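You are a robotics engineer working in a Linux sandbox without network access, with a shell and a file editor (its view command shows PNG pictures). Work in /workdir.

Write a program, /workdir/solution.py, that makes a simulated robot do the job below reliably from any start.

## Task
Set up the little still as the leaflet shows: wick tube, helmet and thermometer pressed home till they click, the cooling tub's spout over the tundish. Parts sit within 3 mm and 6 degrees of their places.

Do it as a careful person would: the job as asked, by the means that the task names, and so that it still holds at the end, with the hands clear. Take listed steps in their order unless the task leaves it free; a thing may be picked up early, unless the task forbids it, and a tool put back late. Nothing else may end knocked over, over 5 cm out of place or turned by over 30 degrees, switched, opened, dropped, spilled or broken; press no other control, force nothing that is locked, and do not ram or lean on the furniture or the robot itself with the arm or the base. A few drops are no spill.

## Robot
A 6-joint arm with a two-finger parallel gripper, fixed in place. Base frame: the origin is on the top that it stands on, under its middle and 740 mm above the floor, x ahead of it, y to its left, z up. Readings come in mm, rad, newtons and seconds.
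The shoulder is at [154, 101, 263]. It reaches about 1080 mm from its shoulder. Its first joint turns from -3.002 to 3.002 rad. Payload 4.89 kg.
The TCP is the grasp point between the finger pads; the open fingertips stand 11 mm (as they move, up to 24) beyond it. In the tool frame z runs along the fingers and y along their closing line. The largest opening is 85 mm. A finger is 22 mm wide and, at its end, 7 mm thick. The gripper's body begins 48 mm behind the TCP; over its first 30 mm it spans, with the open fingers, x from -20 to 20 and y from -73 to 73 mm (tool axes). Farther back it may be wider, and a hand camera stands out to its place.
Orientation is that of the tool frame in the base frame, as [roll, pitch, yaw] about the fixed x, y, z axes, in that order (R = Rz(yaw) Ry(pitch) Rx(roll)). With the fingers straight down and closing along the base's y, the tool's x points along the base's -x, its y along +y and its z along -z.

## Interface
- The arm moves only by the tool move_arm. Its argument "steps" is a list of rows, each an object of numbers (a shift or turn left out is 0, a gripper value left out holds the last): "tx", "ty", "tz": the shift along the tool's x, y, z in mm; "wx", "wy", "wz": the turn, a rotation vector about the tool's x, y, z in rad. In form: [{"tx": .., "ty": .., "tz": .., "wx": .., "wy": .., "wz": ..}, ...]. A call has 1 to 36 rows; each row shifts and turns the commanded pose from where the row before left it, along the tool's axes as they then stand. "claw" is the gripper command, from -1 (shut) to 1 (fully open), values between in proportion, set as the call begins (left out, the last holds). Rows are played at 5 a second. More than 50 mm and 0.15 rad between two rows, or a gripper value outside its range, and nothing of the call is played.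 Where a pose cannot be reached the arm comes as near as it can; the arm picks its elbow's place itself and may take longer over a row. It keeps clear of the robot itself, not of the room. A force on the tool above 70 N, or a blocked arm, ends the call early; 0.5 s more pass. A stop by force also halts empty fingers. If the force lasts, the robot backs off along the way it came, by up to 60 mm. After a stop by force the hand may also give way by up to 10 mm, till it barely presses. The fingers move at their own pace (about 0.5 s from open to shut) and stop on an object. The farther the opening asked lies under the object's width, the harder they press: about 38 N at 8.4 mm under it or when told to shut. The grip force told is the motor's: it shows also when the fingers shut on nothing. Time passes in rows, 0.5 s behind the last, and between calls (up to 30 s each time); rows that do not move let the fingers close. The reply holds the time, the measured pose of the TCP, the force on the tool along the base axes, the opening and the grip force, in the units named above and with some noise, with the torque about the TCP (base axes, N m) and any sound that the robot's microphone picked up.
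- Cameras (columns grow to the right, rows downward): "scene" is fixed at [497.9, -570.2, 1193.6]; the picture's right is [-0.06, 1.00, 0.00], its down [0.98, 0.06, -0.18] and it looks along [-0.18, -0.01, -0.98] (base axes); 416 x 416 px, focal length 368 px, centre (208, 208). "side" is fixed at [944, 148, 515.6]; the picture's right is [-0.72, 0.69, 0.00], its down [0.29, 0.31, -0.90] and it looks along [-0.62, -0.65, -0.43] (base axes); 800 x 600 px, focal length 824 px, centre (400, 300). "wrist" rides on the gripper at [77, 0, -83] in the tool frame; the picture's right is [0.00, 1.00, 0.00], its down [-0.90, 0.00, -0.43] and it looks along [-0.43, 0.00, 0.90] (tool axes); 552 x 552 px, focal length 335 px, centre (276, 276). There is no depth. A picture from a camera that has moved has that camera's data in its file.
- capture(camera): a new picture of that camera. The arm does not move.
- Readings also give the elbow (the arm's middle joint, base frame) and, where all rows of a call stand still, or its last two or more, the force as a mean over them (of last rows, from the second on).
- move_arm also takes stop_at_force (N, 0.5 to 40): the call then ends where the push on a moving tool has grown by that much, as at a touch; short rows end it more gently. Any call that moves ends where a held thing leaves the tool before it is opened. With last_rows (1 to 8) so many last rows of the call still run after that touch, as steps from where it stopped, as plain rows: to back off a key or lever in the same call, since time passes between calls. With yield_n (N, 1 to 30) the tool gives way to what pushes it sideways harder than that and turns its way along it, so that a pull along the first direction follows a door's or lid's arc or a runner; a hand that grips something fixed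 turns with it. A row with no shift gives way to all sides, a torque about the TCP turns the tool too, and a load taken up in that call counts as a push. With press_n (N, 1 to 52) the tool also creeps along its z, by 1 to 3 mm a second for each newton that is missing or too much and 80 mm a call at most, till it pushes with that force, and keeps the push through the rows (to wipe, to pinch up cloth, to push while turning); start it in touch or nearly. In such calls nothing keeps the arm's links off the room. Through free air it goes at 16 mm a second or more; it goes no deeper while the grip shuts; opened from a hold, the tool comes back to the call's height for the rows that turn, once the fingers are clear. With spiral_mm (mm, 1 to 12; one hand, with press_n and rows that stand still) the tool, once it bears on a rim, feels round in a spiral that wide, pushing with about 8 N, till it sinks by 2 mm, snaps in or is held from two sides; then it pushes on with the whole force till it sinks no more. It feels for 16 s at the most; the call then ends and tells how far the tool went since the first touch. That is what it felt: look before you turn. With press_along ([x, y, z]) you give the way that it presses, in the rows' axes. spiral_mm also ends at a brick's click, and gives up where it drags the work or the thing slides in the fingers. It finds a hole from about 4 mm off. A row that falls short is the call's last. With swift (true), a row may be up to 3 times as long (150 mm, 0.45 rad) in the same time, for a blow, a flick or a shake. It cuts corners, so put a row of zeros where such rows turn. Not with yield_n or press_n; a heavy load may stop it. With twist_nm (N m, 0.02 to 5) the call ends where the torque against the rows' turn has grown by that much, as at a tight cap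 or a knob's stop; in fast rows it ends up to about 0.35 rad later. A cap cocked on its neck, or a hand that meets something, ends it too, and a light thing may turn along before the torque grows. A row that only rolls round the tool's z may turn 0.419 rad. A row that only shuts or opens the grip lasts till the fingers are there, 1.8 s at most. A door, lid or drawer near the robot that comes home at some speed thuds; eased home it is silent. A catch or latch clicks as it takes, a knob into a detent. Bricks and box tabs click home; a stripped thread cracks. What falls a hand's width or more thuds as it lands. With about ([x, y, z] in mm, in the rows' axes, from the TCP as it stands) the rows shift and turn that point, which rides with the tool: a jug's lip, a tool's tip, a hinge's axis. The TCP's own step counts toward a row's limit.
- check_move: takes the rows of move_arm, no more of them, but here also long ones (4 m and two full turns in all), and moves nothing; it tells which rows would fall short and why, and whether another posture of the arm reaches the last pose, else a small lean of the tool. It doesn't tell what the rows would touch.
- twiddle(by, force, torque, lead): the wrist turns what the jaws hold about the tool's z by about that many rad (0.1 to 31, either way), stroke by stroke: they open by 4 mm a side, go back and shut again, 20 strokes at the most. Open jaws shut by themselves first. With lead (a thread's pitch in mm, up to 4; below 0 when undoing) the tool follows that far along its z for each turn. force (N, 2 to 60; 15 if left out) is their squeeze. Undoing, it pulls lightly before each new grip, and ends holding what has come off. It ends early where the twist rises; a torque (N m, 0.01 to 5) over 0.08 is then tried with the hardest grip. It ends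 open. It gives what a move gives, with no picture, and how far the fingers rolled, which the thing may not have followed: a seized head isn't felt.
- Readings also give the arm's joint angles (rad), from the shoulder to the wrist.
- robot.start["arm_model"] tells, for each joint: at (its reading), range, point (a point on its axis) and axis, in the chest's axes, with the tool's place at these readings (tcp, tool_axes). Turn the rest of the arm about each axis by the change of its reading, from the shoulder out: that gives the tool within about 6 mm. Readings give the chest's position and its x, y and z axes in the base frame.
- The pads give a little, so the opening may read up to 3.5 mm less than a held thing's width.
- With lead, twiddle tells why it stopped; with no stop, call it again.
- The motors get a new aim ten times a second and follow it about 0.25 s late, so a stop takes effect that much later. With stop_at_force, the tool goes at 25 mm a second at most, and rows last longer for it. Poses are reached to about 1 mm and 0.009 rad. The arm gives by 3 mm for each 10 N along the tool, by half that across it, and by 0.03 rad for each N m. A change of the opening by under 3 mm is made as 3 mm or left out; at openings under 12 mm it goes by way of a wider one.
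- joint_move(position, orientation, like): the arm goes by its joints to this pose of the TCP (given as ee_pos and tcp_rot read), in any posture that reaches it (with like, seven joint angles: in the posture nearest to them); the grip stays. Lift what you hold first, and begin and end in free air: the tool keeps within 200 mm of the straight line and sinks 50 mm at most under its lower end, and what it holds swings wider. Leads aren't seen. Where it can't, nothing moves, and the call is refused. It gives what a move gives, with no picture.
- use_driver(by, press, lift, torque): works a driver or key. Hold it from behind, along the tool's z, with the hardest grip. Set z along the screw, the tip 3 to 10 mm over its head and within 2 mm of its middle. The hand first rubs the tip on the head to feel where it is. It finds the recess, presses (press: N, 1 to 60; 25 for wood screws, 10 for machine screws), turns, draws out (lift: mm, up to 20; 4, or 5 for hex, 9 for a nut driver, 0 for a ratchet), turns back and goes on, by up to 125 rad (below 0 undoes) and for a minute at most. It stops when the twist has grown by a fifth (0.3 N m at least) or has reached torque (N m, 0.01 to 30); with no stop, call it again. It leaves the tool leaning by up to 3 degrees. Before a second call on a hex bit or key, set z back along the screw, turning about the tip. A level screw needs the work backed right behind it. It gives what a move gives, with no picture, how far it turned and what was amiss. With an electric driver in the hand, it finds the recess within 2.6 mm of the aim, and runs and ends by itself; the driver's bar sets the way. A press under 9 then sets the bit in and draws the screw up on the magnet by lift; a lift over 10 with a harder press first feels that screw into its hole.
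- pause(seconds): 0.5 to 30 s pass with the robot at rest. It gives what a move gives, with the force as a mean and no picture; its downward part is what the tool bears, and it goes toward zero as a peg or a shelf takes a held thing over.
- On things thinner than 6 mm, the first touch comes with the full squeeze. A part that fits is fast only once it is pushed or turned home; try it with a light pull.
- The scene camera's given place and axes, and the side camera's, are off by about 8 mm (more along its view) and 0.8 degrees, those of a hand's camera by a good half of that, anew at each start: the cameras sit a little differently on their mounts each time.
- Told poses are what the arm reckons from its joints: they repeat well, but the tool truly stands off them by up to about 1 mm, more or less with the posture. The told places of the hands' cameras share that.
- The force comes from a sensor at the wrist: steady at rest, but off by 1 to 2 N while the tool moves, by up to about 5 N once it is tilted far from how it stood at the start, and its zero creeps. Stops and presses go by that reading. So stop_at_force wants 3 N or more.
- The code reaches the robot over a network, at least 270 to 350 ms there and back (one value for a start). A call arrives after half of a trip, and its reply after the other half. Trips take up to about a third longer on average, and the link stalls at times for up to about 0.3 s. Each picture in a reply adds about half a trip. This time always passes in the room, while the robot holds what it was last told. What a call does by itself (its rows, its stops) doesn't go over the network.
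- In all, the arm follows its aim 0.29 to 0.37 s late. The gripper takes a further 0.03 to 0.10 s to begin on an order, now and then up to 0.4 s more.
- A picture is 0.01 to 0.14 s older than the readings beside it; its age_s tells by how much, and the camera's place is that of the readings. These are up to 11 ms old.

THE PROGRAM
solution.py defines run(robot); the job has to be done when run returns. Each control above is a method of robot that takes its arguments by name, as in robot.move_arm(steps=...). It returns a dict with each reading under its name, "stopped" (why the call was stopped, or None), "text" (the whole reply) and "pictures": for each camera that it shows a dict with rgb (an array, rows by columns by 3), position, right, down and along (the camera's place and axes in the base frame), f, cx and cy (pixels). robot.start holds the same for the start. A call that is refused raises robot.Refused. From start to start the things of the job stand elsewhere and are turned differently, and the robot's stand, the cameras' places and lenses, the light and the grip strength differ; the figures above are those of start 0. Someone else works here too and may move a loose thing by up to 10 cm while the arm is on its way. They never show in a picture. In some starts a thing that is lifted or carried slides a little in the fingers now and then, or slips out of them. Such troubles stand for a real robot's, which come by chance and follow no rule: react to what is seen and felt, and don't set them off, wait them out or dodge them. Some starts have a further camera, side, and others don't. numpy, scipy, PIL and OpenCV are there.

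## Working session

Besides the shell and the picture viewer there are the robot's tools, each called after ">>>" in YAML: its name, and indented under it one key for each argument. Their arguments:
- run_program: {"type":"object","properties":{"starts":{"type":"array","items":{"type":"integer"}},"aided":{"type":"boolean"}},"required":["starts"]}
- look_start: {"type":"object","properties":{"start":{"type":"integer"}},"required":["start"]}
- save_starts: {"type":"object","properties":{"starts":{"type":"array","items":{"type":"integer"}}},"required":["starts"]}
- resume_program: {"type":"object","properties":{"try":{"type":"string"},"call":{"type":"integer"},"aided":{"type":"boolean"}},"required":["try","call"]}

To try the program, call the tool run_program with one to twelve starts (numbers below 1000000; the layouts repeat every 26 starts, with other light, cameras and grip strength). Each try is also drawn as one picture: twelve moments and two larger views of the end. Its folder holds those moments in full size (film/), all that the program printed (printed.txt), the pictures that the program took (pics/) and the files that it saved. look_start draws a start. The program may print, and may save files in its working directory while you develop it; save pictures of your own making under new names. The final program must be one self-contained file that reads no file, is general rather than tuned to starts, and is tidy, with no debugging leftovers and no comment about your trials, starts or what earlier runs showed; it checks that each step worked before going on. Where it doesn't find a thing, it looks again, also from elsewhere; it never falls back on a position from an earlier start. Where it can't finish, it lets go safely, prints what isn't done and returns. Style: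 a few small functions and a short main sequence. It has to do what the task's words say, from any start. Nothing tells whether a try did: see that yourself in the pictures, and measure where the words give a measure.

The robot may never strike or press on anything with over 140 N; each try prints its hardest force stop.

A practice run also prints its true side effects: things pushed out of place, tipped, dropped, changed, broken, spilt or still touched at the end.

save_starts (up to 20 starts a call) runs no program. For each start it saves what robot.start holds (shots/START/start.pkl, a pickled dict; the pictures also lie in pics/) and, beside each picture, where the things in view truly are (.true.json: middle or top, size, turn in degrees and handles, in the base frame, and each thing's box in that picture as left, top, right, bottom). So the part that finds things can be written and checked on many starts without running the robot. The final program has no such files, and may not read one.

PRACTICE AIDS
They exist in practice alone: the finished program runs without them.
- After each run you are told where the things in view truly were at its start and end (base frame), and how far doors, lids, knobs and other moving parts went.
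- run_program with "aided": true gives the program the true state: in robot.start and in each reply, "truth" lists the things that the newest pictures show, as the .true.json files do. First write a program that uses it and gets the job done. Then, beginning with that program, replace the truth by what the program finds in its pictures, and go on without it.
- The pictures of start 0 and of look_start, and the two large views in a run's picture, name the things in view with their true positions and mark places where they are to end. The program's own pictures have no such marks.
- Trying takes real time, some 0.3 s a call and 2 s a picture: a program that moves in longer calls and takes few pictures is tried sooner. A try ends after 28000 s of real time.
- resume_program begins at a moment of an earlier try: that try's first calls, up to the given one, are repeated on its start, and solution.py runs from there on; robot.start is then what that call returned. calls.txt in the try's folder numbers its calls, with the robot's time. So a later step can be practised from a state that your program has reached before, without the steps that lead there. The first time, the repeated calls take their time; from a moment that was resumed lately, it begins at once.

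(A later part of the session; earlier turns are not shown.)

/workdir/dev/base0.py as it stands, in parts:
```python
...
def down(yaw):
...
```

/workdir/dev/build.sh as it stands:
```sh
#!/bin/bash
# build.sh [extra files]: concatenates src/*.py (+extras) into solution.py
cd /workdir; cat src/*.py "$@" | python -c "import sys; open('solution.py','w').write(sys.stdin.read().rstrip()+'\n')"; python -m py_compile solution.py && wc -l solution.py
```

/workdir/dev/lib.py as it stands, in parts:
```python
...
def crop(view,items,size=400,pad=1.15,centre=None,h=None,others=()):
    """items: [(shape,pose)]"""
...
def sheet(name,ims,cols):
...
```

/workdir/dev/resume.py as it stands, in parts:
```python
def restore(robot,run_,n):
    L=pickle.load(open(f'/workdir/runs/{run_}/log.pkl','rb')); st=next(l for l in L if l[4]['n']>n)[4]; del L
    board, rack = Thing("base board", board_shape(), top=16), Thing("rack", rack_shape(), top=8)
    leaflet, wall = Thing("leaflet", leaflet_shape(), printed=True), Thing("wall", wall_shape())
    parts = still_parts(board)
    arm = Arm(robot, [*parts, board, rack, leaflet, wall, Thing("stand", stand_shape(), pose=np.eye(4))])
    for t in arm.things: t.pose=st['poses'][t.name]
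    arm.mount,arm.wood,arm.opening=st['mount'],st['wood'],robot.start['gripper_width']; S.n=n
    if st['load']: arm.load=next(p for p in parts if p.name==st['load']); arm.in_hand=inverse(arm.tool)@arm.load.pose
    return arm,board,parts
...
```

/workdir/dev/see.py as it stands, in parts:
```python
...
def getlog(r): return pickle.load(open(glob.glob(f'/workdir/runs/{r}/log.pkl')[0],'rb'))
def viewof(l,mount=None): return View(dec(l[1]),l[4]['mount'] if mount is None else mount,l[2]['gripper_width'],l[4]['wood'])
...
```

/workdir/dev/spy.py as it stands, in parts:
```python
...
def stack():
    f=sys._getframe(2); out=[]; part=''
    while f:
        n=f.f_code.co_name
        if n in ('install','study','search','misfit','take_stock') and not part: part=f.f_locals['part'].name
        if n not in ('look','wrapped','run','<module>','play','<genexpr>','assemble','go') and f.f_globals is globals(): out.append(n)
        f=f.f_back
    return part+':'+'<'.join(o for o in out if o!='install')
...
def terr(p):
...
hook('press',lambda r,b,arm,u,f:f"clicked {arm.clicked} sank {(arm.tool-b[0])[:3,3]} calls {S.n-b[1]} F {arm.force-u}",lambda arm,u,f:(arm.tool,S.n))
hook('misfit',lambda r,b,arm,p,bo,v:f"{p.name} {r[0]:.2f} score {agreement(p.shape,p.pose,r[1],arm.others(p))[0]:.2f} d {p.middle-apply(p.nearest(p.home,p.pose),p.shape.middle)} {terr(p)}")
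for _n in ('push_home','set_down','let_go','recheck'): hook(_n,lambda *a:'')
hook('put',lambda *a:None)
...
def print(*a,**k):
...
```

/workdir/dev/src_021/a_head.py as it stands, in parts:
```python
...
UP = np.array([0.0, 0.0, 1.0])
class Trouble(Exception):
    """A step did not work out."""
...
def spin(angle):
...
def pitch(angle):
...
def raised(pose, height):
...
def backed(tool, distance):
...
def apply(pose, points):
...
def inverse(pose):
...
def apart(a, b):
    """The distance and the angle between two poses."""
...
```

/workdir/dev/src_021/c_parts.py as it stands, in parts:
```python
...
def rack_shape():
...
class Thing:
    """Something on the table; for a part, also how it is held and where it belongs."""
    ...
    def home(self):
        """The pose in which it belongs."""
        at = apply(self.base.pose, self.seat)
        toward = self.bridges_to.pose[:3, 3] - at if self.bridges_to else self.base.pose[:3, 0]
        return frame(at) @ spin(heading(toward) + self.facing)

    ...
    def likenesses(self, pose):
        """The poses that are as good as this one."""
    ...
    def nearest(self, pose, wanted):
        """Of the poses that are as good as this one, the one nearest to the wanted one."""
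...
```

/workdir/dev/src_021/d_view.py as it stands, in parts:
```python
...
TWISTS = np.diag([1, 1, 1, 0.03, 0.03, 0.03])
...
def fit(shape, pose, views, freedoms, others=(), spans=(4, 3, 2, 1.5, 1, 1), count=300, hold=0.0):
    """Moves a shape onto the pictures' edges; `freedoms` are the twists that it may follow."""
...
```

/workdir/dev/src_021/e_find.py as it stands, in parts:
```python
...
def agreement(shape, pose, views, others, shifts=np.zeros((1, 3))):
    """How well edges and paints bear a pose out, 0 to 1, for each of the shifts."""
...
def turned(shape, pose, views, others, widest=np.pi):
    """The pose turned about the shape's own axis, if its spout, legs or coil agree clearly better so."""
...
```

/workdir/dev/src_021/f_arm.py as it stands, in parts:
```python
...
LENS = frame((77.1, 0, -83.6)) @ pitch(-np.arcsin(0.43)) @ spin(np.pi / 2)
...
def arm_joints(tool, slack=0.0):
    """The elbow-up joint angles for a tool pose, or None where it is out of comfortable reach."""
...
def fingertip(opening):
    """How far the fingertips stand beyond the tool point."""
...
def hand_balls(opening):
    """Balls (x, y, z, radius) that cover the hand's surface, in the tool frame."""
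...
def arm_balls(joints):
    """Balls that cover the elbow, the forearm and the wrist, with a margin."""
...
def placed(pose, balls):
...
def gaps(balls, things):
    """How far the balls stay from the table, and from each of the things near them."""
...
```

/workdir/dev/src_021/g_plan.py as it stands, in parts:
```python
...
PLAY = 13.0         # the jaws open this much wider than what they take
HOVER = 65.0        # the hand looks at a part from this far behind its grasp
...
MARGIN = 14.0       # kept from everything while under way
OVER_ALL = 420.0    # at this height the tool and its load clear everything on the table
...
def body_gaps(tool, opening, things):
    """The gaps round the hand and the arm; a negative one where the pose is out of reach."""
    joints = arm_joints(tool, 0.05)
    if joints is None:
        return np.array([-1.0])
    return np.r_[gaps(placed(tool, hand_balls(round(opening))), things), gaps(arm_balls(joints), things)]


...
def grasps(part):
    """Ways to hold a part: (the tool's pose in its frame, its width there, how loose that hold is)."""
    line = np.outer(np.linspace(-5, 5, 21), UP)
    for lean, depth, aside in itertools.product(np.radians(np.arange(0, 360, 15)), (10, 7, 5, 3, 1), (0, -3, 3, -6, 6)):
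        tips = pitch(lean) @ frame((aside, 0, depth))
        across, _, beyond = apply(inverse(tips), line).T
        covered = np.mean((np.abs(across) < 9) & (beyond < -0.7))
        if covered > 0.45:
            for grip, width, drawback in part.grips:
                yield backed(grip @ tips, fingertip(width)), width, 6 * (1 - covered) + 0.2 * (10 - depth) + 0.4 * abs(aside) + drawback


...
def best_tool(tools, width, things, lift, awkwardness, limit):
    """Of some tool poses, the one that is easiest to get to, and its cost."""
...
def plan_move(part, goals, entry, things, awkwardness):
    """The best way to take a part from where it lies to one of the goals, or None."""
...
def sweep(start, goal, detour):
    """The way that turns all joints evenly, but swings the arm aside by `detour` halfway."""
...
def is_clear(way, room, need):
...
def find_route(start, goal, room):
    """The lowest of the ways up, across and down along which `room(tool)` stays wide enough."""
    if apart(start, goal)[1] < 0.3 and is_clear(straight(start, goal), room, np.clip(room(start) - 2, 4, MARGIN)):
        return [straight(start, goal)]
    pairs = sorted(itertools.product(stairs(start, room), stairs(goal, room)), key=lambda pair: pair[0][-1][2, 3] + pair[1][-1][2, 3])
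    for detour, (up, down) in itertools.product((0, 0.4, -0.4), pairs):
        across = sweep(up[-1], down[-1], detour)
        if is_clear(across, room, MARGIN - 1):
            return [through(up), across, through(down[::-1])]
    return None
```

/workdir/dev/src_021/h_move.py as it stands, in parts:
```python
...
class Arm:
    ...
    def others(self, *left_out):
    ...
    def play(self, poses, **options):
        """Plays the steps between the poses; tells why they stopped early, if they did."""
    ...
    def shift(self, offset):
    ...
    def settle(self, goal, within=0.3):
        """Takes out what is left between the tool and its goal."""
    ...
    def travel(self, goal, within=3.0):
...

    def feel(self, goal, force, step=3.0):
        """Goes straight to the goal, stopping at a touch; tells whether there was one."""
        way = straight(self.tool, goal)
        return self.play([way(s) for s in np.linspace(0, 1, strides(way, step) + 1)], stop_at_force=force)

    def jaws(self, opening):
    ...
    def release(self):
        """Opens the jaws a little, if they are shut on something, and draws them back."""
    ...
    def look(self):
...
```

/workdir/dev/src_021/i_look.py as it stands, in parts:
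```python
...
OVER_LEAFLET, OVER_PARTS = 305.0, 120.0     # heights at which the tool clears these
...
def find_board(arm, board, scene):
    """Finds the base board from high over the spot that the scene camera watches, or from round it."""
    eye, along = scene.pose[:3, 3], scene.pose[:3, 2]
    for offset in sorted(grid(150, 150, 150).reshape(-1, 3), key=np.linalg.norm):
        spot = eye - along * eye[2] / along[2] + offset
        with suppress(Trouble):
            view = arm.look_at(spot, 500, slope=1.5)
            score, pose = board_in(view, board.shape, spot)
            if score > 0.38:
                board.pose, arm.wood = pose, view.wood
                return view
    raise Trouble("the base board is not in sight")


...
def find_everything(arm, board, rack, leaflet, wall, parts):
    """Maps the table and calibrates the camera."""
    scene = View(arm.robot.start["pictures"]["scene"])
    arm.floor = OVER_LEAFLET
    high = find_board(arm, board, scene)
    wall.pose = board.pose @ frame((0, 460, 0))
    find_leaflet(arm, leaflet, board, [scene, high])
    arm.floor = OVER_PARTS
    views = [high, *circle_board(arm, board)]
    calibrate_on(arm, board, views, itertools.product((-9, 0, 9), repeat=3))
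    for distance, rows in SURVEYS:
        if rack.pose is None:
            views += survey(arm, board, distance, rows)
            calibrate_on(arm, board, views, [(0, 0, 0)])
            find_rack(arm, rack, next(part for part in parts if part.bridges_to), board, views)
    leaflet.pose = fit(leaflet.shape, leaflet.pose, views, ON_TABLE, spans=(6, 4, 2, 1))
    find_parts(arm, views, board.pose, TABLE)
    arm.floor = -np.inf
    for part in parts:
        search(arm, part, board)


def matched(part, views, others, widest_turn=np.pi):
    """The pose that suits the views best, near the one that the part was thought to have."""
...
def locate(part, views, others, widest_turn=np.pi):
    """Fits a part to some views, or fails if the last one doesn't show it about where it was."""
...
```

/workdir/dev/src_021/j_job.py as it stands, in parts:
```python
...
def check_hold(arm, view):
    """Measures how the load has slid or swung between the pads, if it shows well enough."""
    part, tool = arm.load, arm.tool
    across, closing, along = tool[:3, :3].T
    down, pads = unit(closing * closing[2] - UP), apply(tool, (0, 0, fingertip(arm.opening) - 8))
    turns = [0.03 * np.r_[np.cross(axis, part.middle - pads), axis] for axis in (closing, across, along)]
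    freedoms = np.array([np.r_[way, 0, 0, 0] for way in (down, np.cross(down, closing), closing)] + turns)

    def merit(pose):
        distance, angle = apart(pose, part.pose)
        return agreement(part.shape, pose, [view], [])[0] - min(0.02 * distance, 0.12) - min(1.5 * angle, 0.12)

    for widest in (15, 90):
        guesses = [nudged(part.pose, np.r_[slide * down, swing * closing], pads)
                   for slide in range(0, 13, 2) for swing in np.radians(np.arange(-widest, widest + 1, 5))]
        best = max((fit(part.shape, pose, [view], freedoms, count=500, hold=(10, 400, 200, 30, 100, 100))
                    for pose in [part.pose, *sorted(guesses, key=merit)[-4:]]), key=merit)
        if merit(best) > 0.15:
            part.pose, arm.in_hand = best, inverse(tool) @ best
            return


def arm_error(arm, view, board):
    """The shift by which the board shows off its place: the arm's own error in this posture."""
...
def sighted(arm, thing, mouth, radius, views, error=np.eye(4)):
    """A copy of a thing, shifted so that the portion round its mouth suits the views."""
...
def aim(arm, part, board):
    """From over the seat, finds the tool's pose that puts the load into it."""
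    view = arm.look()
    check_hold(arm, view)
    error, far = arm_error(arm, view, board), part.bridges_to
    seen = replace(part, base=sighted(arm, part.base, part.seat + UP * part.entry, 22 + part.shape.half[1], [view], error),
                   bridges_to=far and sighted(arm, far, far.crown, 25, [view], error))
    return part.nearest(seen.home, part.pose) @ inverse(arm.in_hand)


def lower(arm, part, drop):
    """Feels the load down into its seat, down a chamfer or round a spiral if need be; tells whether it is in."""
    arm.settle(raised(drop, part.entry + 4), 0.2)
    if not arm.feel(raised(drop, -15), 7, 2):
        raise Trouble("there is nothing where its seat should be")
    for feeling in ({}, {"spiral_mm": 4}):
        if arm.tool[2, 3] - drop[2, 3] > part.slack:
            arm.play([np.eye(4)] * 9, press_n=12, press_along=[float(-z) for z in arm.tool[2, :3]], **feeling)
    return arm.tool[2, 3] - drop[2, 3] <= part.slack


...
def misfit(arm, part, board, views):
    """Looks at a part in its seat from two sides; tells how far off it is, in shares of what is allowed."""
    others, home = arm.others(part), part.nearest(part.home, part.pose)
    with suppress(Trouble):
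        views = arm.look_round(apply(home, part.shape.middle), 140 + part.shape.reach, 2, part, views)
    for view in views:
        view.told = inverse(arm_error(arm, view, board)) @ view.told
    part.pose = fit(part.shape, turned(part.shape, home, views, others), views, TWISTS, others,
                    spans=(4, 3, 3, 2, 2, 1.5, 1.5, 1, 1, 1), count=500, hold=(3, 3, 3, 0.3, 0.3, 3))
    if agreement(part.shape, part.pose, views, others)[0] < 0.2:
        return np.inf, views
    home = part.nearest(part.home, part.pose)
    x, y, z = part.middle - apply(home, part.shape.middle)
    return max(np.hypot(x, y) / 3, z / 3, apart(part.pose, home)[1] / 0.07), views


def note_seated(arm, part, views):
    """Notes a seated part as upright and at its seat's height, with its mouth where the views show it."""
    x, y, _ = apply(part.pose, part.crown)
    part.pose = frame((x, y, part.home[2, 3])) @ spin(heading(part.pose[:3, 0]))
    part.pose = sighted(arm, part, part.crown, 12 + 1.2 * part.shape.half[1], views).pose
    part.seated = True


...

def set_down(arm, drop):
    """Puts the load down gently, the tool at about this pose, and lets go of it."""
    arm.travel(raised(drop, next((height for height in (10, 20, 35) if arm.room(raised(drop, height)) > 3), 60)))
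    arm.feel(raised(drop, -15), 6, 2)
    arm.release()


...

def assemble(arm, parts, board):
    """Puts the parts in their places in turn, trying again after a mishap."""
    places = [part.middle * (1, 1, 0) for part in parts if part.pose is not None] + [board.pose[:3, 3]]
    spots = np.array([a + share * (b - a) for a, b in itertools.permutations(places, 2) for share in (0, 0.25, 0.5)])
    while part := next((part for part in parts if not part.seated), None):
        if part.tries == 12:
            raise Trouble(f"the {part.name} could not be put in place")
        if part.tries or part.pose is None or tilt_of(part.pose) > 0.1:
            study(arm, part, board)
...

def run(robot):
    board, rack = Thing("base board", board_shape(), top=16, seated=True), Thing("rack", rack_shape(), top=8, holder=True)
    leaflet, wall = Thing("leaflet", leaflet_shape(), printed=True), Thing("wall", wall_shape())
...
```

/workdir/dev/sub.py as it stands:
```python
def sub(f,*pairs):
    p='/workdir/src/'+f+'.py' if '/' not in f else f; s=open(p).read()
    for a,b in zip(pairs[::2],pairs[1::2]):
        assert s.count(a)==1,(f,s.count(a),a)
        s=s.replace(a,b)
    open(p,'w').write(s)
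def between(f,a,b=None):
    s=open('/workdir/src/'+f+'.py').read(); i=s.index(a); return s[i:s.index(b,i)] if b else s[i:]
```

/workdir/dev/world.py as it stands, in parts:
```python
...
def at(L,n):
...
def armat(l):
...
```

```bash
cd /workdir && python - <<'E'
exec(open('dev/sub.py').read())
# deeper grips
sub('g_plan','(10, 7, 5, 3, 1), (0, -3, 3, -6, 6)','(10, 7, 5, 3, 1.5), (0, -3, 3, -6, 6)',
 'covered = np.mean((np.abs(across) < 9) & (beyond < -0.7))','covered = np.mean((np.abs(across) < 9) * np.clip(-beyond / 2.5, 0, 1))',
 '6 * (1 - covered)','8 * (1 - covered)',
 '''    """The gaps round the hand and the arm; a negative one where the pose is out of reach."""
    joints = arm_joints(tool, 0.05)
    if joints is None:
        return np.array([-1.0])
    return np.r_[gaps(placed(tool, hand_balls(round(opening))), things), gaps(arm_balls(joints), things)]
''','''    """The gaps round the hand, the arm and between camera and forearm; a negative one where the pose is out of reach."""
    joints = arm_joints(tool, 0.05)
    if joints is None:
        return np.array([-1.0])
    links = arm_balls(joints)
    to_forearm = np.linalg.norm(links[:8, :3] - (tool @ LENS)[:3, 3], axis=1) - links[:8, 3]
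    return np.r_[gaps(placed(tool, hand_balls(round(opening))), things), gaps(links, things), to_forearm.min()]
''',
 '''    for detour, (up, down) in itertools.product((0, 0.4, -0.4), pairs):
        across = sweep(up[-1], down[-1], detour)
        if is_clear(across, room, MARGIN - 1):
''','''    for (detour, extra), (up, down) in itertools.product(((0, 9), (0, -1), (0.4, -1), (-0.4, -1)), pairs):
        across = sweep(up[-1], down[-1], detour)
        if is_clear(across, room, MARGIN + extra):
''')
sub('h_move','''    def feel(self, goal''','''    def rise_to(self, height):
        with suppress(Trouble):
            if self.tool[2, 3] < height:
                self.travel(raised(self.tool, height - self.tool[2, 3]))

    def feel(self, goal''')
sub('i_look','''    arm.floor = OVER_PARTS
    with suppress(Trouble):
        way(arm, *details)''','''    arm.rise_to(OVER_PARTS)
    arm.floor = OVER_PARTS
    with suppress(Trouble):
        way(arm, *details)''')
sub('c_parts','toward = self.bridges_to.pose[:3, 3] - at','toward = self.bridges_to.home[:3, 3] - at')
sub('j_job','''    with suppress(Trouble):
        arm.travel(raised(arm.tool, max(OVER_ALL - arm.tool[2, 3], 0)))''','''    arm.rise_to(OVER_ALL)''',
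'''        best = max((fit(part.shape, pose, [view], freedoms, count=500, hold=(10, 400, 200, 30, 100, 100))
                    for pose in [part.pose, *sorted(guesses, key=merit)[-4:]]), key=merit)
''','''        fits = [fit(part.shape, pose, [view], freedoms, count=500, hold=(10, 400, 200, 30, 100, 100))
                for pose in [part.pose, *sorted(guesses, key=merit)[-4:]]]
        best = max(fit(part.shape, part.pose, [view], freedoms[:3], count=500, hold=(30, 30, 200)), *fits, key=merit)
''',
between('j_job','    error, far = arm_error','\n\ndef lower'),
'''    base = sighted(arm, part.base, part.seat + UP * part.entry, 22 + part.shape.half[1], [view], arm_error(arm, view, board))
    return part.nearest(replace(part, base=base).home, part.pose) @ inverse(arm.in_hand)
''',
between('j_job','    part.pose = fit(part.shape, turned(part.shape, home','\n\ndef note_seated'),
'''    upright = turned(part.shape, home, views, others)
    leaning = [upright @ spin(turn) @ pitch(0.07) @ spin(-turn) for turn in np.radians(np.arange(0, 360, 60))]
    fits = [fit(part.shape, pose, views, TWISTS, others, (4, 3, 3, 2, 2, 1.5, 1.5, 1, 1, 1), 500, (3, 3, 3, 0.3, 0.3, 3))
            for pose in [upright, *leaning]]
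    scores = [agreement(part.shape, pose, views, others)[0] - 0.04 * (pose is not fits[0]) for pose in fits]
    part.pose = fits[np.argmax(scores)]
    if max(scores) < 0.2:
        return np.inf, views
    home = part.nearest(part.home, part.pose)
    x, y, z = apply(part.pose - home, [part.shape.middle, part.crown]).T
    return max(*np.hypot(x, y) / 3, z[0] / 3, apart(part.pose, home)[1] / 0.07), views
''',
'''def set_down(arm, drop):''','''def squeeze_upright(arm, part, board, turn):
    """Shuts the jaws on a seated part just where it belongs, and opens them again."""
    grip, width, _ = part.grips[0]
    tips = [part.home @ spin(turn + flip) @ grip @ pitch(np.pi + lean) for flip in (0, np.pi) for lean in (0, -0.26, 0.26, -0.52, 0.52)]
    tool, _ = best_tool(backed(np.array(tips), fingertip(width) - 6), width + PLAY, arm.others(part), 0, arm.awkwardness, 40)
    if tool is None:
        raise Trouble(f"there is no way to set the {part.name} upright")
    arm.jaws(width + 2 * PLAY)
    arm.travel(backed(tool, HOVER), 1)
    tool = arm_error(arm, arm.look(), board) @ tool
    if not arm.feel(tool, 6, 5):
        arm.settle(tool)
        arm.jaws(0)
        arm.jaws(width + PLAY)
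    arm.release()


def true_up(arm, part, board):
    """Sets a part upright, and with it the one that it is clicked into, if they lean in their play."""
    part.base.pose, part.seated = part.base.home, False
    for allowed in (1.6, 2.2, 2.6, 3):
        off, _ = misfit(arm, part, board, [])
        lean = np.linalg.norm(apply(part.pose - part.home, part.crown)[:2])
        part.pose, part.seated = part.home, off < np.inf and lean < allowed
        if part.seated:
            return
        squeeze_upright(arm, part, board, 0)
    raise Trouble(f"the {part.name} does not stay upright")


def set_down(arm, drop):''',
'''        assemble(arm, parts, board)
''','''        assemble(arm, parts, board)
        true_up(arm, parts[-1], board)
''')
sub('/workdir/dev/spy.py',"'push_home','set_down','let_go','recheck'","'push_home','set_down','let_go','recheck','squeeze_upright','true_up'",
 '''d {p.middle-apply(p.nearest(p.home,p.pose),p.shape.middle)} {terr(p)}")''','''crown {apply(p.pose-p.nearest(p.home,p.pose),p.crown)} {terr(p)}")''',
 "if n in ('install','study','search','misfit','take_stock')","if n in ('install','study','search','misfit','take_stock','true_up')")
sub('/workdir/dev/resume.py','top=16), Thing("rack", rack_shape(), top=8)','top=16, seated=True), Thing("rack", rack_shape(), top=8, holder=True)')
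E
cat > /tmp/x.py <<'E'
def _go(robot):
    r=f"022_start{101 if robot.start['time']>1100 else 97}"
    arm,board,parts=restore(robot,r,543 if '101' in r else 501)
    for p in parts: p.seated=True
    true_up(arm,parts[-1],board)
    if '97' in r:
        for t in (0,np.pi/2):
            squeeze_upright(arm,parts[-1],board,t); misfit(arm,parts[-1],board,[]); parts[-1].pose=parts[-1].home
    arm.rise_to(OVER_ALL)
_run=_go
E
dev/build.sh dev/spy.py dev/resume.py /tmp/x.py; tail -4 runs/022_start101/calls.txt runs/022_start97/calls.txt 2>/dev/null || (tail -n4 runs/022_start101/calls.txt; tail -n4 runs/022_start97/calls.txt)
```

```text
2038 solution.py
542 1120.0 s capture
543 1125.0 s move_arm
544 1125.3 s capture
545 1129.2 s move_arm
500 1053.6 s capture
501 1058.1 s move_arm
502 1058.4 s capture
503 1062.3 s move_arm
```

>>> resume_program:
  try: "022_start101"
  call: 543
  aided: true

```text
start 101: the program ran to its end; ended at 1178 s after 26 calls; force stops 0; side effects: none; picture: runs/023_start101/film.png
truly, at the start (base frame, mm): spirit burner middle [441.0, -755.0, 16.0], turned 95.0 degrees; iron trivet middle [274.0, -919.0, 35.0], turned 42.0 degrees; copper boiler middle [229.0, -692.0, 36.0], turned 46.0 degrees; mash sieve middle [496.0, -451.0, 16.0], turned 126.0 degrees; sample flask middle [499.0, -351.0, 22.0], turned 63.0 degrees; enamel tundish middle [285.0, -96.0, 24.0], turned -123.0 degrees; cooling tub middle [430.0, -211.0, 34.0], turned -53.0 degrees; copper worm middle [137.0, -344.0, 42.0], turned 8.0 degrees; swan neck pipe middle [230.0, -151.0, 53.0], turned 90.0 degrees; brass wick tube middle [194.0, -317.0, 10.0], turned -110.0 degrees; copper helmet middle [515.0, -556.0, 35.0], turned -154.0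 degrees; still thermometer middle [182.0, -397.0, 12.0], turned -98.0 degrees
truly, at the end (base frame, mm): spirit burner middle [290.0, -530.0, 32.0], turned 81.0 degrees; iron trivet middle [290.0, -530.0, 51.0], turned -30.0 degrees; copper boiler middle [290.0, -529.0, 116.0], turned 61.0 degrees; mash sieve middle [289.0, -529.0, 149.0], turned 95.0 degrees; sample flask middle [350.0, -370.0, 38.0], turned 108.0 degrees; enamel tundish middle [350.0, -370.0, 62.0], turned -107.0 degrees; cooling tub middle [307.0, -369.0, 126.0], turned 90.0 degrees; copper worm middle [287.0, -369.0, 138.0], turned 42.0 degrees; swan neck pipe middle [287.0, -450.0, 207.0], turned 92.0 degrees; brass wick tube middle [290.0, -530.0, 52.0], turned -95.0 degrees; copper helmet middle [290.0, -529.0, 177.0], turned -170.0 degrees; still thermometer middle [290.0, -529.0, 252.0], turned -3.0 degrees
```

>>> resume_program:
  try: "022_start97"
  call: 501
  aided: true

```text
start 97: the program ran to its end; ended at 1258 s after 91 calls; force stops 0; side effects: none; picture: runs/024_start97/film.png
truly, at the start (base frame, mm): spirit burner middle [12.0, 561.0, 16.0], turned 148.0 degrees; iron trivet middle [147.0, 940.0, 35.0], turned 174.0 degrees; copper boiler middle [196.0, 797.0, 36.0], turned 61.0 degrees; mash sieve middle [-6.0, 671.0, 16.0], turned 84.0 degrees; sample flask middle [69.0, 293.0, 22.0], turned 120.0 degrees; enamel tundish middle [259.0, 576.0, 16.0], turned 172.0 degrees; cooling tub middle [4.0, 394.0, 34.0], turned -142.0 degrees; copper worm middle [-34.0, 290.0, 42.0], turned -28.0 degrees; swan neck pipe middle [220.0, 251.0, 53.0], turned -90.0 degrees; brass wick tube middle [268.0, 473.0, 10.0], turned -170.0 degrees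; copper helmet middle [70.0, 816.0, 35.0], turned 57.0 degrees; still thermometer middle [176.0, 231.0, 20.0], turned -76.0 degrees; leaflet middle [405.0, 761.0, 133.0], turned -91.0 degrees
truly, at the end (base frame, mm): spirit burner middle [161.0, 630.0, 32.0], turned 131.0 degrees; iron trivet middle [160.0, 630.0, 51.0], turned 149.0 degrees; copper boiler middle [160.0, 629.0, 116.0], turned 59.0 degrees; mash sieve middle [159.0, 628.0, 149.0], turned 50.0 degrees; sample flask middle [100.0, 471.0, 38.0], turned -179.0 degrees; enamel tundish middle [100.0, 471.0, 62.0], turned 35.0 degrees; cooling tub middle [143.0, 470.0, 126.0], turned -90.0 degrees; copper worm middle [160.0, 469.0, 138.0], turned 33.0 degrees; swan neck pipe middle [160.0, 551.0, 206.0], turned -90.0 degrees; brass wick tube middle [161.0, 630.0, 52.0], turned -155.0 degrees; copper helmet middle [160.0, 629.0, 177.0], turned 55.0 degrees; still thermometer middle [160.0, 629.0, 252.0], turned -150.0 degrees; leaflet middle [405.0, 761.0, 133.0], turned -91.0 degrees
```

```bash
cd /workdir; cat runs/023_start101/trace.txt runs/024_start97/trace.txt | cut -c1-200; python - <<'E'
exec(open('/workdir/dev/world.py').read())
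for r in ('023_start101','024_start97'):
    for l in getlog(r): print(r,l[4]['n'],[(t['name'].split()[-1],t['centre'],t['tilt']) for t in l[3] if t['name'].split()[-1] in('worm','pipe','thermometer')])
E
```

```text
#551   misfit thermometer inf score 0.12 crown [-2.8 -1.5 -0.8] err [ 4.3  0.4 -0.6] tilt 11.4/6
#562   squeeze_upright 
#564    TRUTH MOVED pipe [284.0, -450.0, 206.0] [287.0, -450.0, 207.0] 1
#564    TRUTH MOVED thermometer [284.0, -529.0, 252.0] [290.0, -529.0, 252.0] 1
#568   misfit thermometer 0.32 score 0.71 crown [-0.1 -0.1 -0.3] err [-0.6  0.5 -0.3] tilt 1.3/1
#568   true_up 
#569 END 1177.7 5.283469511
#509   misfit thermometer 1.80 score 0.54 crown [ 2.  -1.3 -1. ] err [-1.4  0.  -0.9] tilt 7.2/7
#517   squeeze_upright 
#523   misfit thermometer 2.76 score 0.63 crown [ 2.4 -1.6 -1. ] err [-1.8  0.6 -0.8] tilt 11.0/6
#534   squeeze_upright 
#540   misfit thermometer 1.31 score 0.65 crown [ 1.3 -2.4 -0. ] err [-1.1  1.4  0. ] tilt 5.3/6
#551   squeeze_upright 
#557   misfit thermometer 1.29 score 0.70 crown [ 1.  -2.5  0.1] err [-1.3  1.3  0.2] tilt 5.2/6
#557   true_up 
#568   squeeze_upright 
#574   misfit thermometer 1.27 score 0.69 crown [ 1.  -2.7 -0.1] err [-1.2  1.1 -0.1] tilt 5.1/5
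#585   squeeze_upright 
#591   misfit thermometer 1.44 score 0.69 crown [ 1.2 -1.7 -0.2] err [-1.2  1.2 -0.1] tilt 5.8/5
#592 END 1257.7 10.24299894
023_start101 547 [('worm', [287.0, -369.0, 138.0], 4), ('pipe', [284.0, -450.0, 206.0], 7), ('thermometer', [284.0, -529.0, 252.0], 6)]
023_start101 551 [('worm', [287.0, -369.0, 138.0], 4), ('pipe', [284.0, -450.0, 206.0], 7), ('thermometer', [284.0, -529.0, 252.0], 6)]
023_start101 554 [('worm', [287.0, -369.0, 138.0], 4), ('pipe', [284.0, -450.0, 206.0], 7), ('thermometer', [284.0, -529.0, 252.0], 6)]
023_start101 564 [('worm', [287.0, -369.0, 138.0], 4), ('pipe', [287.0, -450.0, 207.0], 1), ('thermometer', [290.0, -529.0, 252.0], 1)]
023_start101 568 [('worm', [287.0, -369.0, 138.0], 4), ('pipe', [287.0, -450.0, 207.0], 1), ('thermometer', [290.0, -529.0, 252.0], 1)]
024_start97 505 [('worm', [160.0, 469.0, 138.0], 0), ('pipe', [160.0, 550.0, 206.0], 0), ('thermometer', [160.0, 629.0, 252.0], 7)]
024_start97 509 [('worm', [160.0, 469.0, 138.0], 0), ('pipe', [160.0, 550.0, 206.0], 0), ('thermometer', [160.0, 629.0, 252.0], 7)]
024_start97 513 [('worm', [160.0, 469.0, 138.0], 0), ('pipe', [160.0, 550.0, 206.0], 0), ('thermometer', [160.0, 629.0, 252.0], 7)]
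024_start97 519 [('worm', [160.0, 469.0, 138.0], 0), ('pipe', [160.0, 550.0, 206.0], 0), ('thermometer', [160.0, 629.0, 252.0], 6)]
024_start97 523 [('worm', [160.0, 469.0, 138.0], 0), ('pipe', [160.0, 550.0, 206.0], 0), ('thermometer', [160.0, 629.0, 252.0], 6)]
024_start97 526 [('worm', [160.0, 469.0, 138.0], 0), ('pipe', [160.0, 550.0, 206.0], 0), ('thermometer', [160.0, 629.0, 252.0], 6)]
024_start97 536 [('worm', [160.0, 469.0, 138.0], 0), ('pipe', [160.0, 550.0, 206.0], 0), ('thermometer', [160.0, 628.0, 252.0], 6)]
024_start97 540 [('worm', [160.0, 469.0, 138.0], 0), ('pipe', [160.0, 550.0, 206.0], 0), ('thermometer', [160.0, 628.0, 252.0], 6)]
024_start97 543 [('worm', [160.0, 469.0, 138.0], 0), ('pipe', [160.0, 550.0, 206.0], 0), ('thermometer', [160.0, 628.0, 252.0], 6)]
024_start97 553 [('worm', [160.0, 469.0, 138.0], 0), ('pipe', [160.0, 550.0, 206.0], 0), ('thermometer', [160.0, 628.0, 252.0], 6)]
024_start97 557 [('worm', [160.0, 469.0, 138.0], 0), ('pipe', [160.0, 550.0, 206.0], 0), ('thermometer', [160.0, 628.0, 252.0], 6)]
024_start97 560 [('worm', [160.0, 469.0, 138.0], 0), ('pipe', [160.0, 550.0, 206.0], 0), ('thermometer', [160.0, 628.0, 252.0], 6)]
024_start97 570 [('worm', [160.0, 469.0, 138.0], 0), ('pipe', [160.0, 550.0, 206.0], 0), ('thermometer', [160.0, 628.0, 252.0], 5)]
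024_start97 574 [('worm', [160.0, 469.0, 138.0], 0), ('pipe', [160.0, 550.0, 206.0], 0), ('thermometer', [160.0, 628.0, 252.0], 5)]
024_start97 577 [('worm', [160.0, 469.0, 138.0], 0), ('pipe', [160.0, 550.0, 206.0], 0), ('thermometer', [160.0, 628.0, 252.0], 5)]
024_start97 587 [('worm', [160.0, 469.0, 138.0], 0), ('pipe', [160.0, 551.0, 206.0], 0), ('thermometer', [160.0, 629.0, 252.0], 5)]
024_start97 591 [('worm', [160.0, 469.0, 138.0], 0), ('pipe', [160.0, 551.0, 206.0], 0), ('thermometer', [160.0, 629.0, 252.0], 5)]
```

```bash
cd /workdir && python - <<'E'
exec(open('dev/sub.py').read())
sub('j_job',between('j_job','def squeeze_upright','def set_down'),
'''def centre(arm, part, board):
    """Shuts the jaws on a seated part just where it belongs, which sets it straight in its play."""
    plan = plan_move(part, part.likenesses(part.home), 0, arm.others(part), arm.awkwardness)
    if plan is None:
        raise Trouble("there is no way to take hold of it")
    arm.jaws(plan.width + 2 * PLAY)
    arm.travel(backed(plan.pick, HOVER), 1)
    error = arm_error(arm, arm.look(), board)
    if arm.feel(error @ plan.pick, 6, 5):
        raise Trouble("something is in the fingers' way")
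    arm.grip(part, plan.width)
    locate(part, [arm.look()], arm.others(part), 0)
    arm.shift(np.clip(apply(error @ part.home - part.pose, part.shape.middle), -2, 2) * (1, 1, 0))


def true_up(arm, part, board):
    """Looks at a seated part once more, and sets it straight if it leans."""
    for allowed in (0.6, 0.8, 1, 1):
        off, _ = misfit(arm, part, board, [])
        part.pose, part.seated = part.home, off < allowed
        if part.seated:
            return
        with suppress(Trouble):
            centre(arm, part, board)
        arm.release()
    raise Trouble(f"the {part.name} does not stay straight")


''','true_up(arm, parts[-1], board)','true_up(arm, next(part for part in parts if part.bridges_to), board)')
sub('/workdir/dev/spy.py',"'squeeze_upright'","'centre'")
E
grep -n "centre\b" src/*.py | grep -v "self.centre" | cut -c1-140
cat > /tmp/x.py <<'E'
def _go(robot):
    arm,board,parts=restore(robot,'022_start101',543)
    for p in parts: p.seated=True
    true_up(arm,parts[-2],board)
    arm.rise_to(OVER_ALL)
_run=_go
E
dev/build.sh dev/spy.py dev/resume.py /tmp/x.py
```

```text
src/b_model.py:48:    centre = (grid[:-1, 1:] + grid[1:, :-1] + grid[1:, 1:] + grid[:-1, :-1]) / 4
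src/b_model.py:49:    faces = np.dstack([centre, normal, np.linalg.norm(cross, axis=2) / 2, paint])
src/j_job.py:194:def centre(arm, part, board):
src/j_job.py:217:            centre(arm, part, board)
2032 solution.py
```

```bash
cd /workdir && python - <<'E'
exec(open('dev/sub.py').read())
sub('j_job','def centre(arm','def straighten(arm','''            centre(arm, part, board)
        arm.release()
''','''            straighten(arm, part, board)
        arm.release()
        part.pose = part.home
''')
sub('/workdir/dev/spy.py',"'centre','true_up'","'straighten','true_up'")
E
dev/build.sh dev/spy.py dev/resume.py /tmp/x.py
```

```text
2033 solution.py
```

>>> resume_program:
  try: "022_start101"
  call: 543
  aided: true

```text
start 101: the program ran to its end; ended at 1169 s after 18 calls; force stops 0; side effects: none; picture: runs/025_start101/film.png
truly, at the start (base frame, mm): spirit burner middle [441.0, -755.0, 16.0], turned 95.0 degrees; iron trivet middle [274.0, -919.0, 35.0], turned 42.0 degrees; copper boiler middle [229.0, -692.0, 36.0], turned 46.0 degrees; mash sieve middle [496.0, -451.0, 16.0], turned 126.0 degrees; sample flask middle [499.0, -351.0, 22.0], turned 63.0 degrees; enamel tundish middle [285.0, -96.0, 24.0], turned -123.0 degrees; cooling tub middle [430.0, -211.0, 34.0], turned -53.0 degrees; copper worm middle [137.0, -344.0, 42.0], turned 8.0 degrees; swan neck pipe middle [230.0, -151.0, 53.0], turned 90.0 degrees; brass wick tube middle [194.0, -317.0, 10.0], turned -110.0 degrees; copper helmet middle [515.0, -556.0, 35.0], turned -154.0 degrees; still thermometer middle [182.0, -397.0, 12.0], turned -98.0 degrees
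truly, at the end (base frame, mm): spirit burner middle [290.0, -530.0, 32.0], turned 81.0 degrees; iron trivet middle [290.0, -530.0, 51.0], turned -29.0 degrees; copper boiler middle [290.0, -529.0, 116.0], turned 62.0 degrees; sample flask middle [350.0, -370.0, 38.0], turned 108.0 degrees; enamel tundish middle [350.0, -370.0, 62.0], turned -107.0 degrees; cooling tub middle [307.0, -369.0, 126.0], turned 90.0 degrees; copper worm middle [290.0, -369.0, 138.0], turned 42.0 degrees; swan neck pipe middle [290.0, -450.0, 206.0], turned 90.0 degrees; brass wick tube middle [290.0, -530.0, 52.0], turned -95.0 degrees; copper helmet middle [290.0, -529.0, 177.0], turned -170.0 degrees; still thermometer middle [290.0, -529.0, 252.0], turned -5.0 degrees
```

```bash
cd /workdir; cat runs/025_start101/trace.txt | cut -c1-170; export OMP_NUM_THREADS=1 OPENBLAS_NUM_THREADS=1; (timeout 1500 python dev/plan2.py 022_start101 1 2 thermo wick tundish worm > /tmp/a.txt 2>&1 & timeout 1500 python dev/plan2.py 022_start92 2 1 swan trivet burner sieve helmet flask tub boiler > /tmp/b.txt 2>&1; wait); cat /tmp/a.txt /tmp/b.txt
```

```text
#547   misfit swan neck 2.02 score 0.53 crown [-5.7  0.1 -0.5] err [-0.6  0.   0.5] tilt 5.9/7 yaw 0.5
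#547   plan_move cost 0.4 w 8.8 lift 20 lean 0/0 at [ 289.5 -466.7  249.8]
#553    TRUTH MOVED pipe [284.0, -450.0, 206.0] [289.0, -450.0, 207.0] 1
#553    TRUTH MOVED thermometer [284.0, -529.0, 252.0] [290.0, -529.0, 252.0] 3
#553   locate 0.28 moved [-3.4 -4.1  0. ] err [-3.8 -4.4 -0.3] tilt 0.0/1 yaw 0.5
#554   straighten 
#560   misfit swan neck 0.39 score 0.56 crown [-0.5  0.4  1.1] err [-0.  -0.3  1.1] tilt 1.5/0 yaw 0.0
#560   true_up 
#561 END 1169.2 8.540097833
Still running in the background as job /tmp/bash_jobs.1000/44941f37a857 (pid 4735).
```

```bash
cd /workdir; cat /tmp/a.txt /tmp/b.txt; pgrep -af plan2; python dev/see.py 025_start101 '#55[0-3] ' 2 552
```

```text
thermo r487 | t48 home c7 18/30  6+11s
thermo r469 | t48 home c6 18/30  6+3s
thermo r549 | t90 home c17 21/75  26+6s
thermo r345 | t90 NONE 580s
thermo r468 | t180->90/89 c22 30/60  67+7s | t90 home c19 15/105  28+3s
thermo r466 | t180->97/89 c19 15/68  83+12s | t90 home c16 60/30  21+2s
wick t r390 | t49->49/49 c24 12/4  348+1s | t49 home c14 34/15  31+0s
swan n r315 | t90 NONE 97s
swan n r370 | t154 NONE 90s
swan n r295 | t165 NONE 156s
swan n r283 | t168->167/90 c12 31/31  197+6s | t91->90/90 c7 2/1  22+0s | t90 home c30 44/81  2+3s
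trivet r784 | t69 home c8 24/45  2+2s
trivet r869 | t89 home c9 44/45  1+2s
trivet r836 | t180->97/68 c21 45/38  38+1s | t69 home c6 24/45  1+1s
burner r836 | t90 home c25 21/75  23+11s
burner r835 | t139->90/90 c5 22/30  20+1s | t90 home c14 45/45  16+1s
burner r801 | t180->90/89 c16 30/61  49+3s | t90 home c14 45/45  29+1s
sieve r638 | t120->57/0 c10 30/33  37+1s | t0 home c4 0/0  2+1s
sieve r641 | t180->57/0 c32 45/78  259+2s | t0 home c4 0/0  2+1s
helmet r616 | t116 home c19 30/90  25+17s
helmet r690 | t180->104/116 c9 60/15  7+1s | t116 home c15 56/60  11+14s
flask r502 | t90 home c13 15/75  13+1s
flask r480 | t180->90/90 c15 75/21  9+1s | t90 home c10 45/45  7+1s
tub r370 | t90 home c20 15/75  15+1s
tub r429 | t121->34/0 c16 49/43  21+1s | t0 home c1 0/0  1+1s
tub r362 | t180->57/0 c35 75/75  143+1s | t0 home c2 0/0  1+1s
4740 timeout 1500 python dev/plan2.py 022_start101 1 2 thermo wick tundish worm
4741 timeout 1500 python dev/plan2.py 022_start92 2 1 swan trivet burner sieve helmet flask tub boiler
2
```

View /workdir/view/see.png

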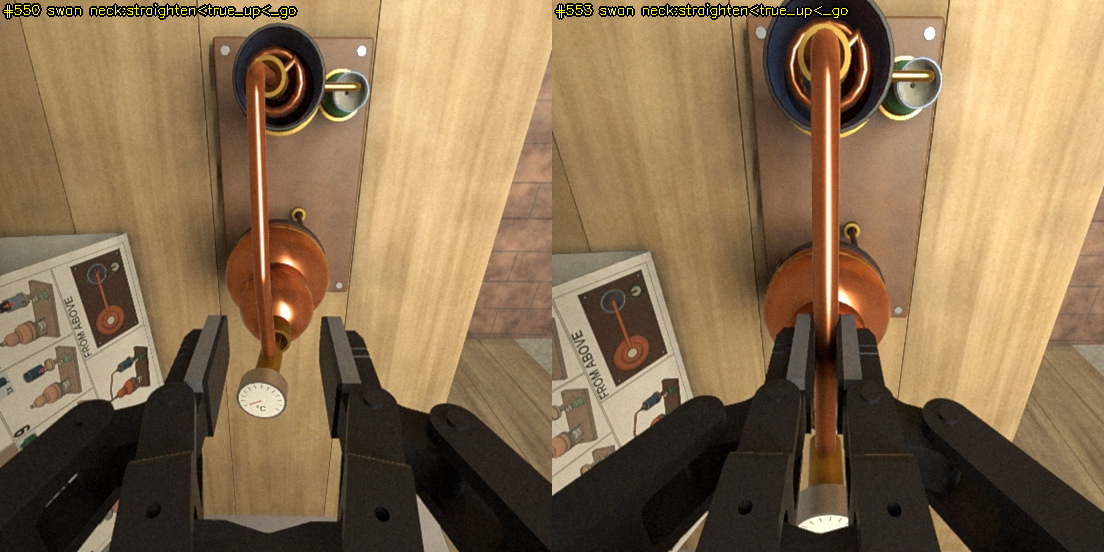

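```bash
cd /workdir && pkill -f plan2.py; head -5 dev/bundle.py dev/lib.py 2>/dev/null || (head -n5 dev/bundle.py; head -n8 dev/lib.py); export OMP_NUM_THREADS=1; python - <<'E'
exec(open('/workdir/dev/world.py').read())
L=getlog('025_start101'); l=at(L,553); p=P['swan neck']; arm=armat(l); v=viewof(l); o=arm.others(p)
b=p.pose; print(b[:3,3],p.home[:3,3],agreement(p.shape,b,[v],o)); q=matched(p,[v],o,0); print(q[:3,3],agreement(p.shape,q,[v],o))
sheet('see',[crop(v,[(p.shape,x)],552,centre=(276,276),h=276,others=o) for x in (b,q)],2)
E
```

```text
==> dev/bundle.py <==
exec(open('/workdir/dev/lib.py').read())
from scipy.spatial import cKDTree
import inspect
def defaults(f): return {k:p.default for k,p in inspect.signature(f).parameters.items()}
def tune(make,par,obs,free,spans=(2,1.5,1,1),mounts=False,count=1200,prior=0.5):

==> dev/lib.py <==
import pickle,sys,glob,time,json
for _f in sorted(glob.glob('/workdir/src/*.py')): exec(compile(open(_f).read(),_f,'exec'))
def dec(p):
    p=dict(p)
    if p['rgb'].ndim<3: p['rgb']=cv2.imdecode(p['rgb'],1)
[ 289.3 -528.7  193.5] [ 289.3 -528.7  193.5] [0.3]
[ 285.7 -531.6  193.5] [0.3]
```

View /workdir/view/see.png

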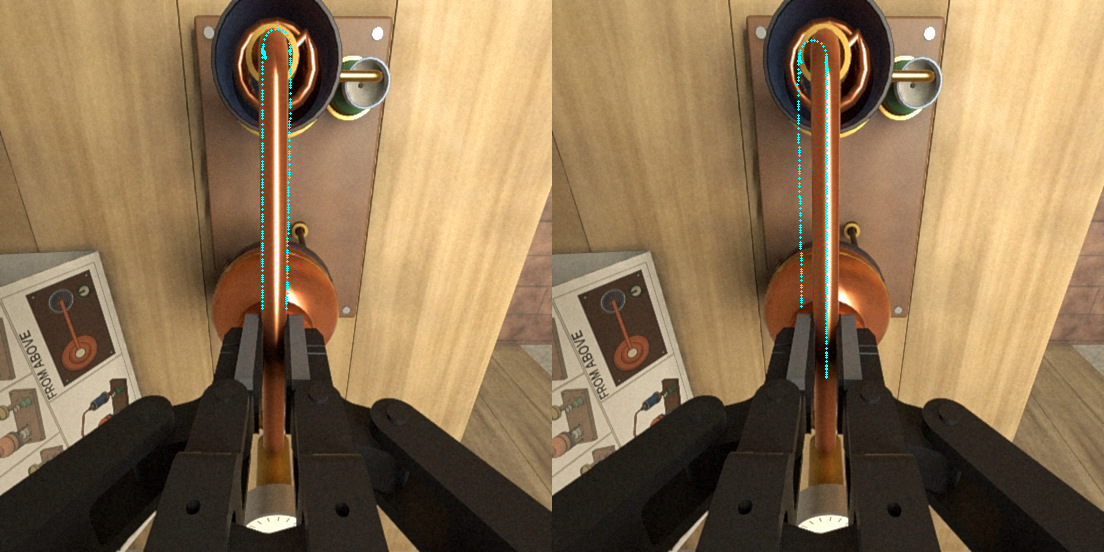

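```bash
cd /workdir && python - <<'E'
import re,glob
import numpy as np
v=[]
for f in sorted(glob.glob('runs/01[789]*/trace.txt')+glob.glob('runs/02[12]*/trace.txt')):
    L=open(f).read().split('\n'); part=None
    for a,b in zip(L,L[1:]):
        m=re.match(r'#\d+ == (.*?) \d',a)
        if m: part=m[1]
        m=re.match(r'#(\d+) +locate (\S+) moved \[(.*?)\] err \[(.*?)\]',a)
        if m and ' take width' in b: v.append((np.linalg.norm(np.array(m[3].split(),float)),part,f.split('/')[1],a[:120]))
v.sort(reverse=True); print(len(v),np.percentile([x[0] for x in v],[50,90,99]))
for x in v[:6]: print(x)
E
sed -i "s#glob.glob('/workdir/src/\*.py')#glob.glob(__import__('os').environ.get('SRC','/workdir/src')+'/*.py')#" dev/lib.py; grep -n SRC dev/lib.py
export OMP_NUM_THREADS=1 OPENBLAS_NUM_THREADS=1; (SRC=/workdir/dev/src_021 timeout 560 python dev/plan2.py 022_start101 1 2 thermo wick > /tmp/a.txt 2>&1 & SRC=/workdir/dev/src_021 timeout 560 python dev/plan2.py 022_start92 2 1 swan > /tmp/b.txt 2>&1; wait); cat /tmp/a.txt /tmp/b.txt
```

```text
444 [0.63245553 1.33939847 2.35068024]
(np.float64(5.440588203494178), 'trivet', '022_start93', '#137   locate 0.27 moved [-3.2 -4.4  0. ] err [-3.1 -4.7  0. ] tilt 0.0/0 yaw -3.9')
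(np.float64(4.356604182158392), 'swan neck', '017_start8', '#559   locate 0.38 moved [-4.3  0.7  0. ] err [-2.9  0.8 -4.3] tilt 87.2/90')
(np.float64(2.9832867780352594), 'trivet', '018_start8', '#169   locate 0.55 moved [2.9 0.7 0. ] err [-1.3 -0.6  0.6] tilt 179.8/180')
(np.float64(2.6019223662515376), 'swan neck', '019_start38', '#424   locate 0.84 moved [-2.6 -0.1  0. ] err [-3.3 -0.9 -0.7] tilt 0.0/3 yaw 0.1')
(np.float64(2.4020824298928627), 'thermometer', '017_start23', '#486   locate 0.49 moved [2.4 0.1 0. ] err [ 1.9  0.4 -0. ] tilt 179.7/180')
(np.float64(2.2825424421026654), 'swan neck', '018_start16', '#445   locate 0.82 moved [ 1.1 -2.   0. ] err [ 2.1 -2.7 -0.7] tilt 0.0/2 yaw 0.0')
2:for _f in sorted(glob.glob(__import__('os').environ.get('SRC','/workdir/src')+'/*.py')): exec(compile(open(_f).read(),_f,'exec'))
thermo r487 | t48 home c7 18/30  7+2s
thermo r469 | t48 home c6 18/30  4+1s
thermo r549 | t90 home c17 21/75  21+2s
swan n r315 | t90 NONE 88s
swan n r370 | t154 NONE 91s
swan n r295 | t165 NONE 179s
```

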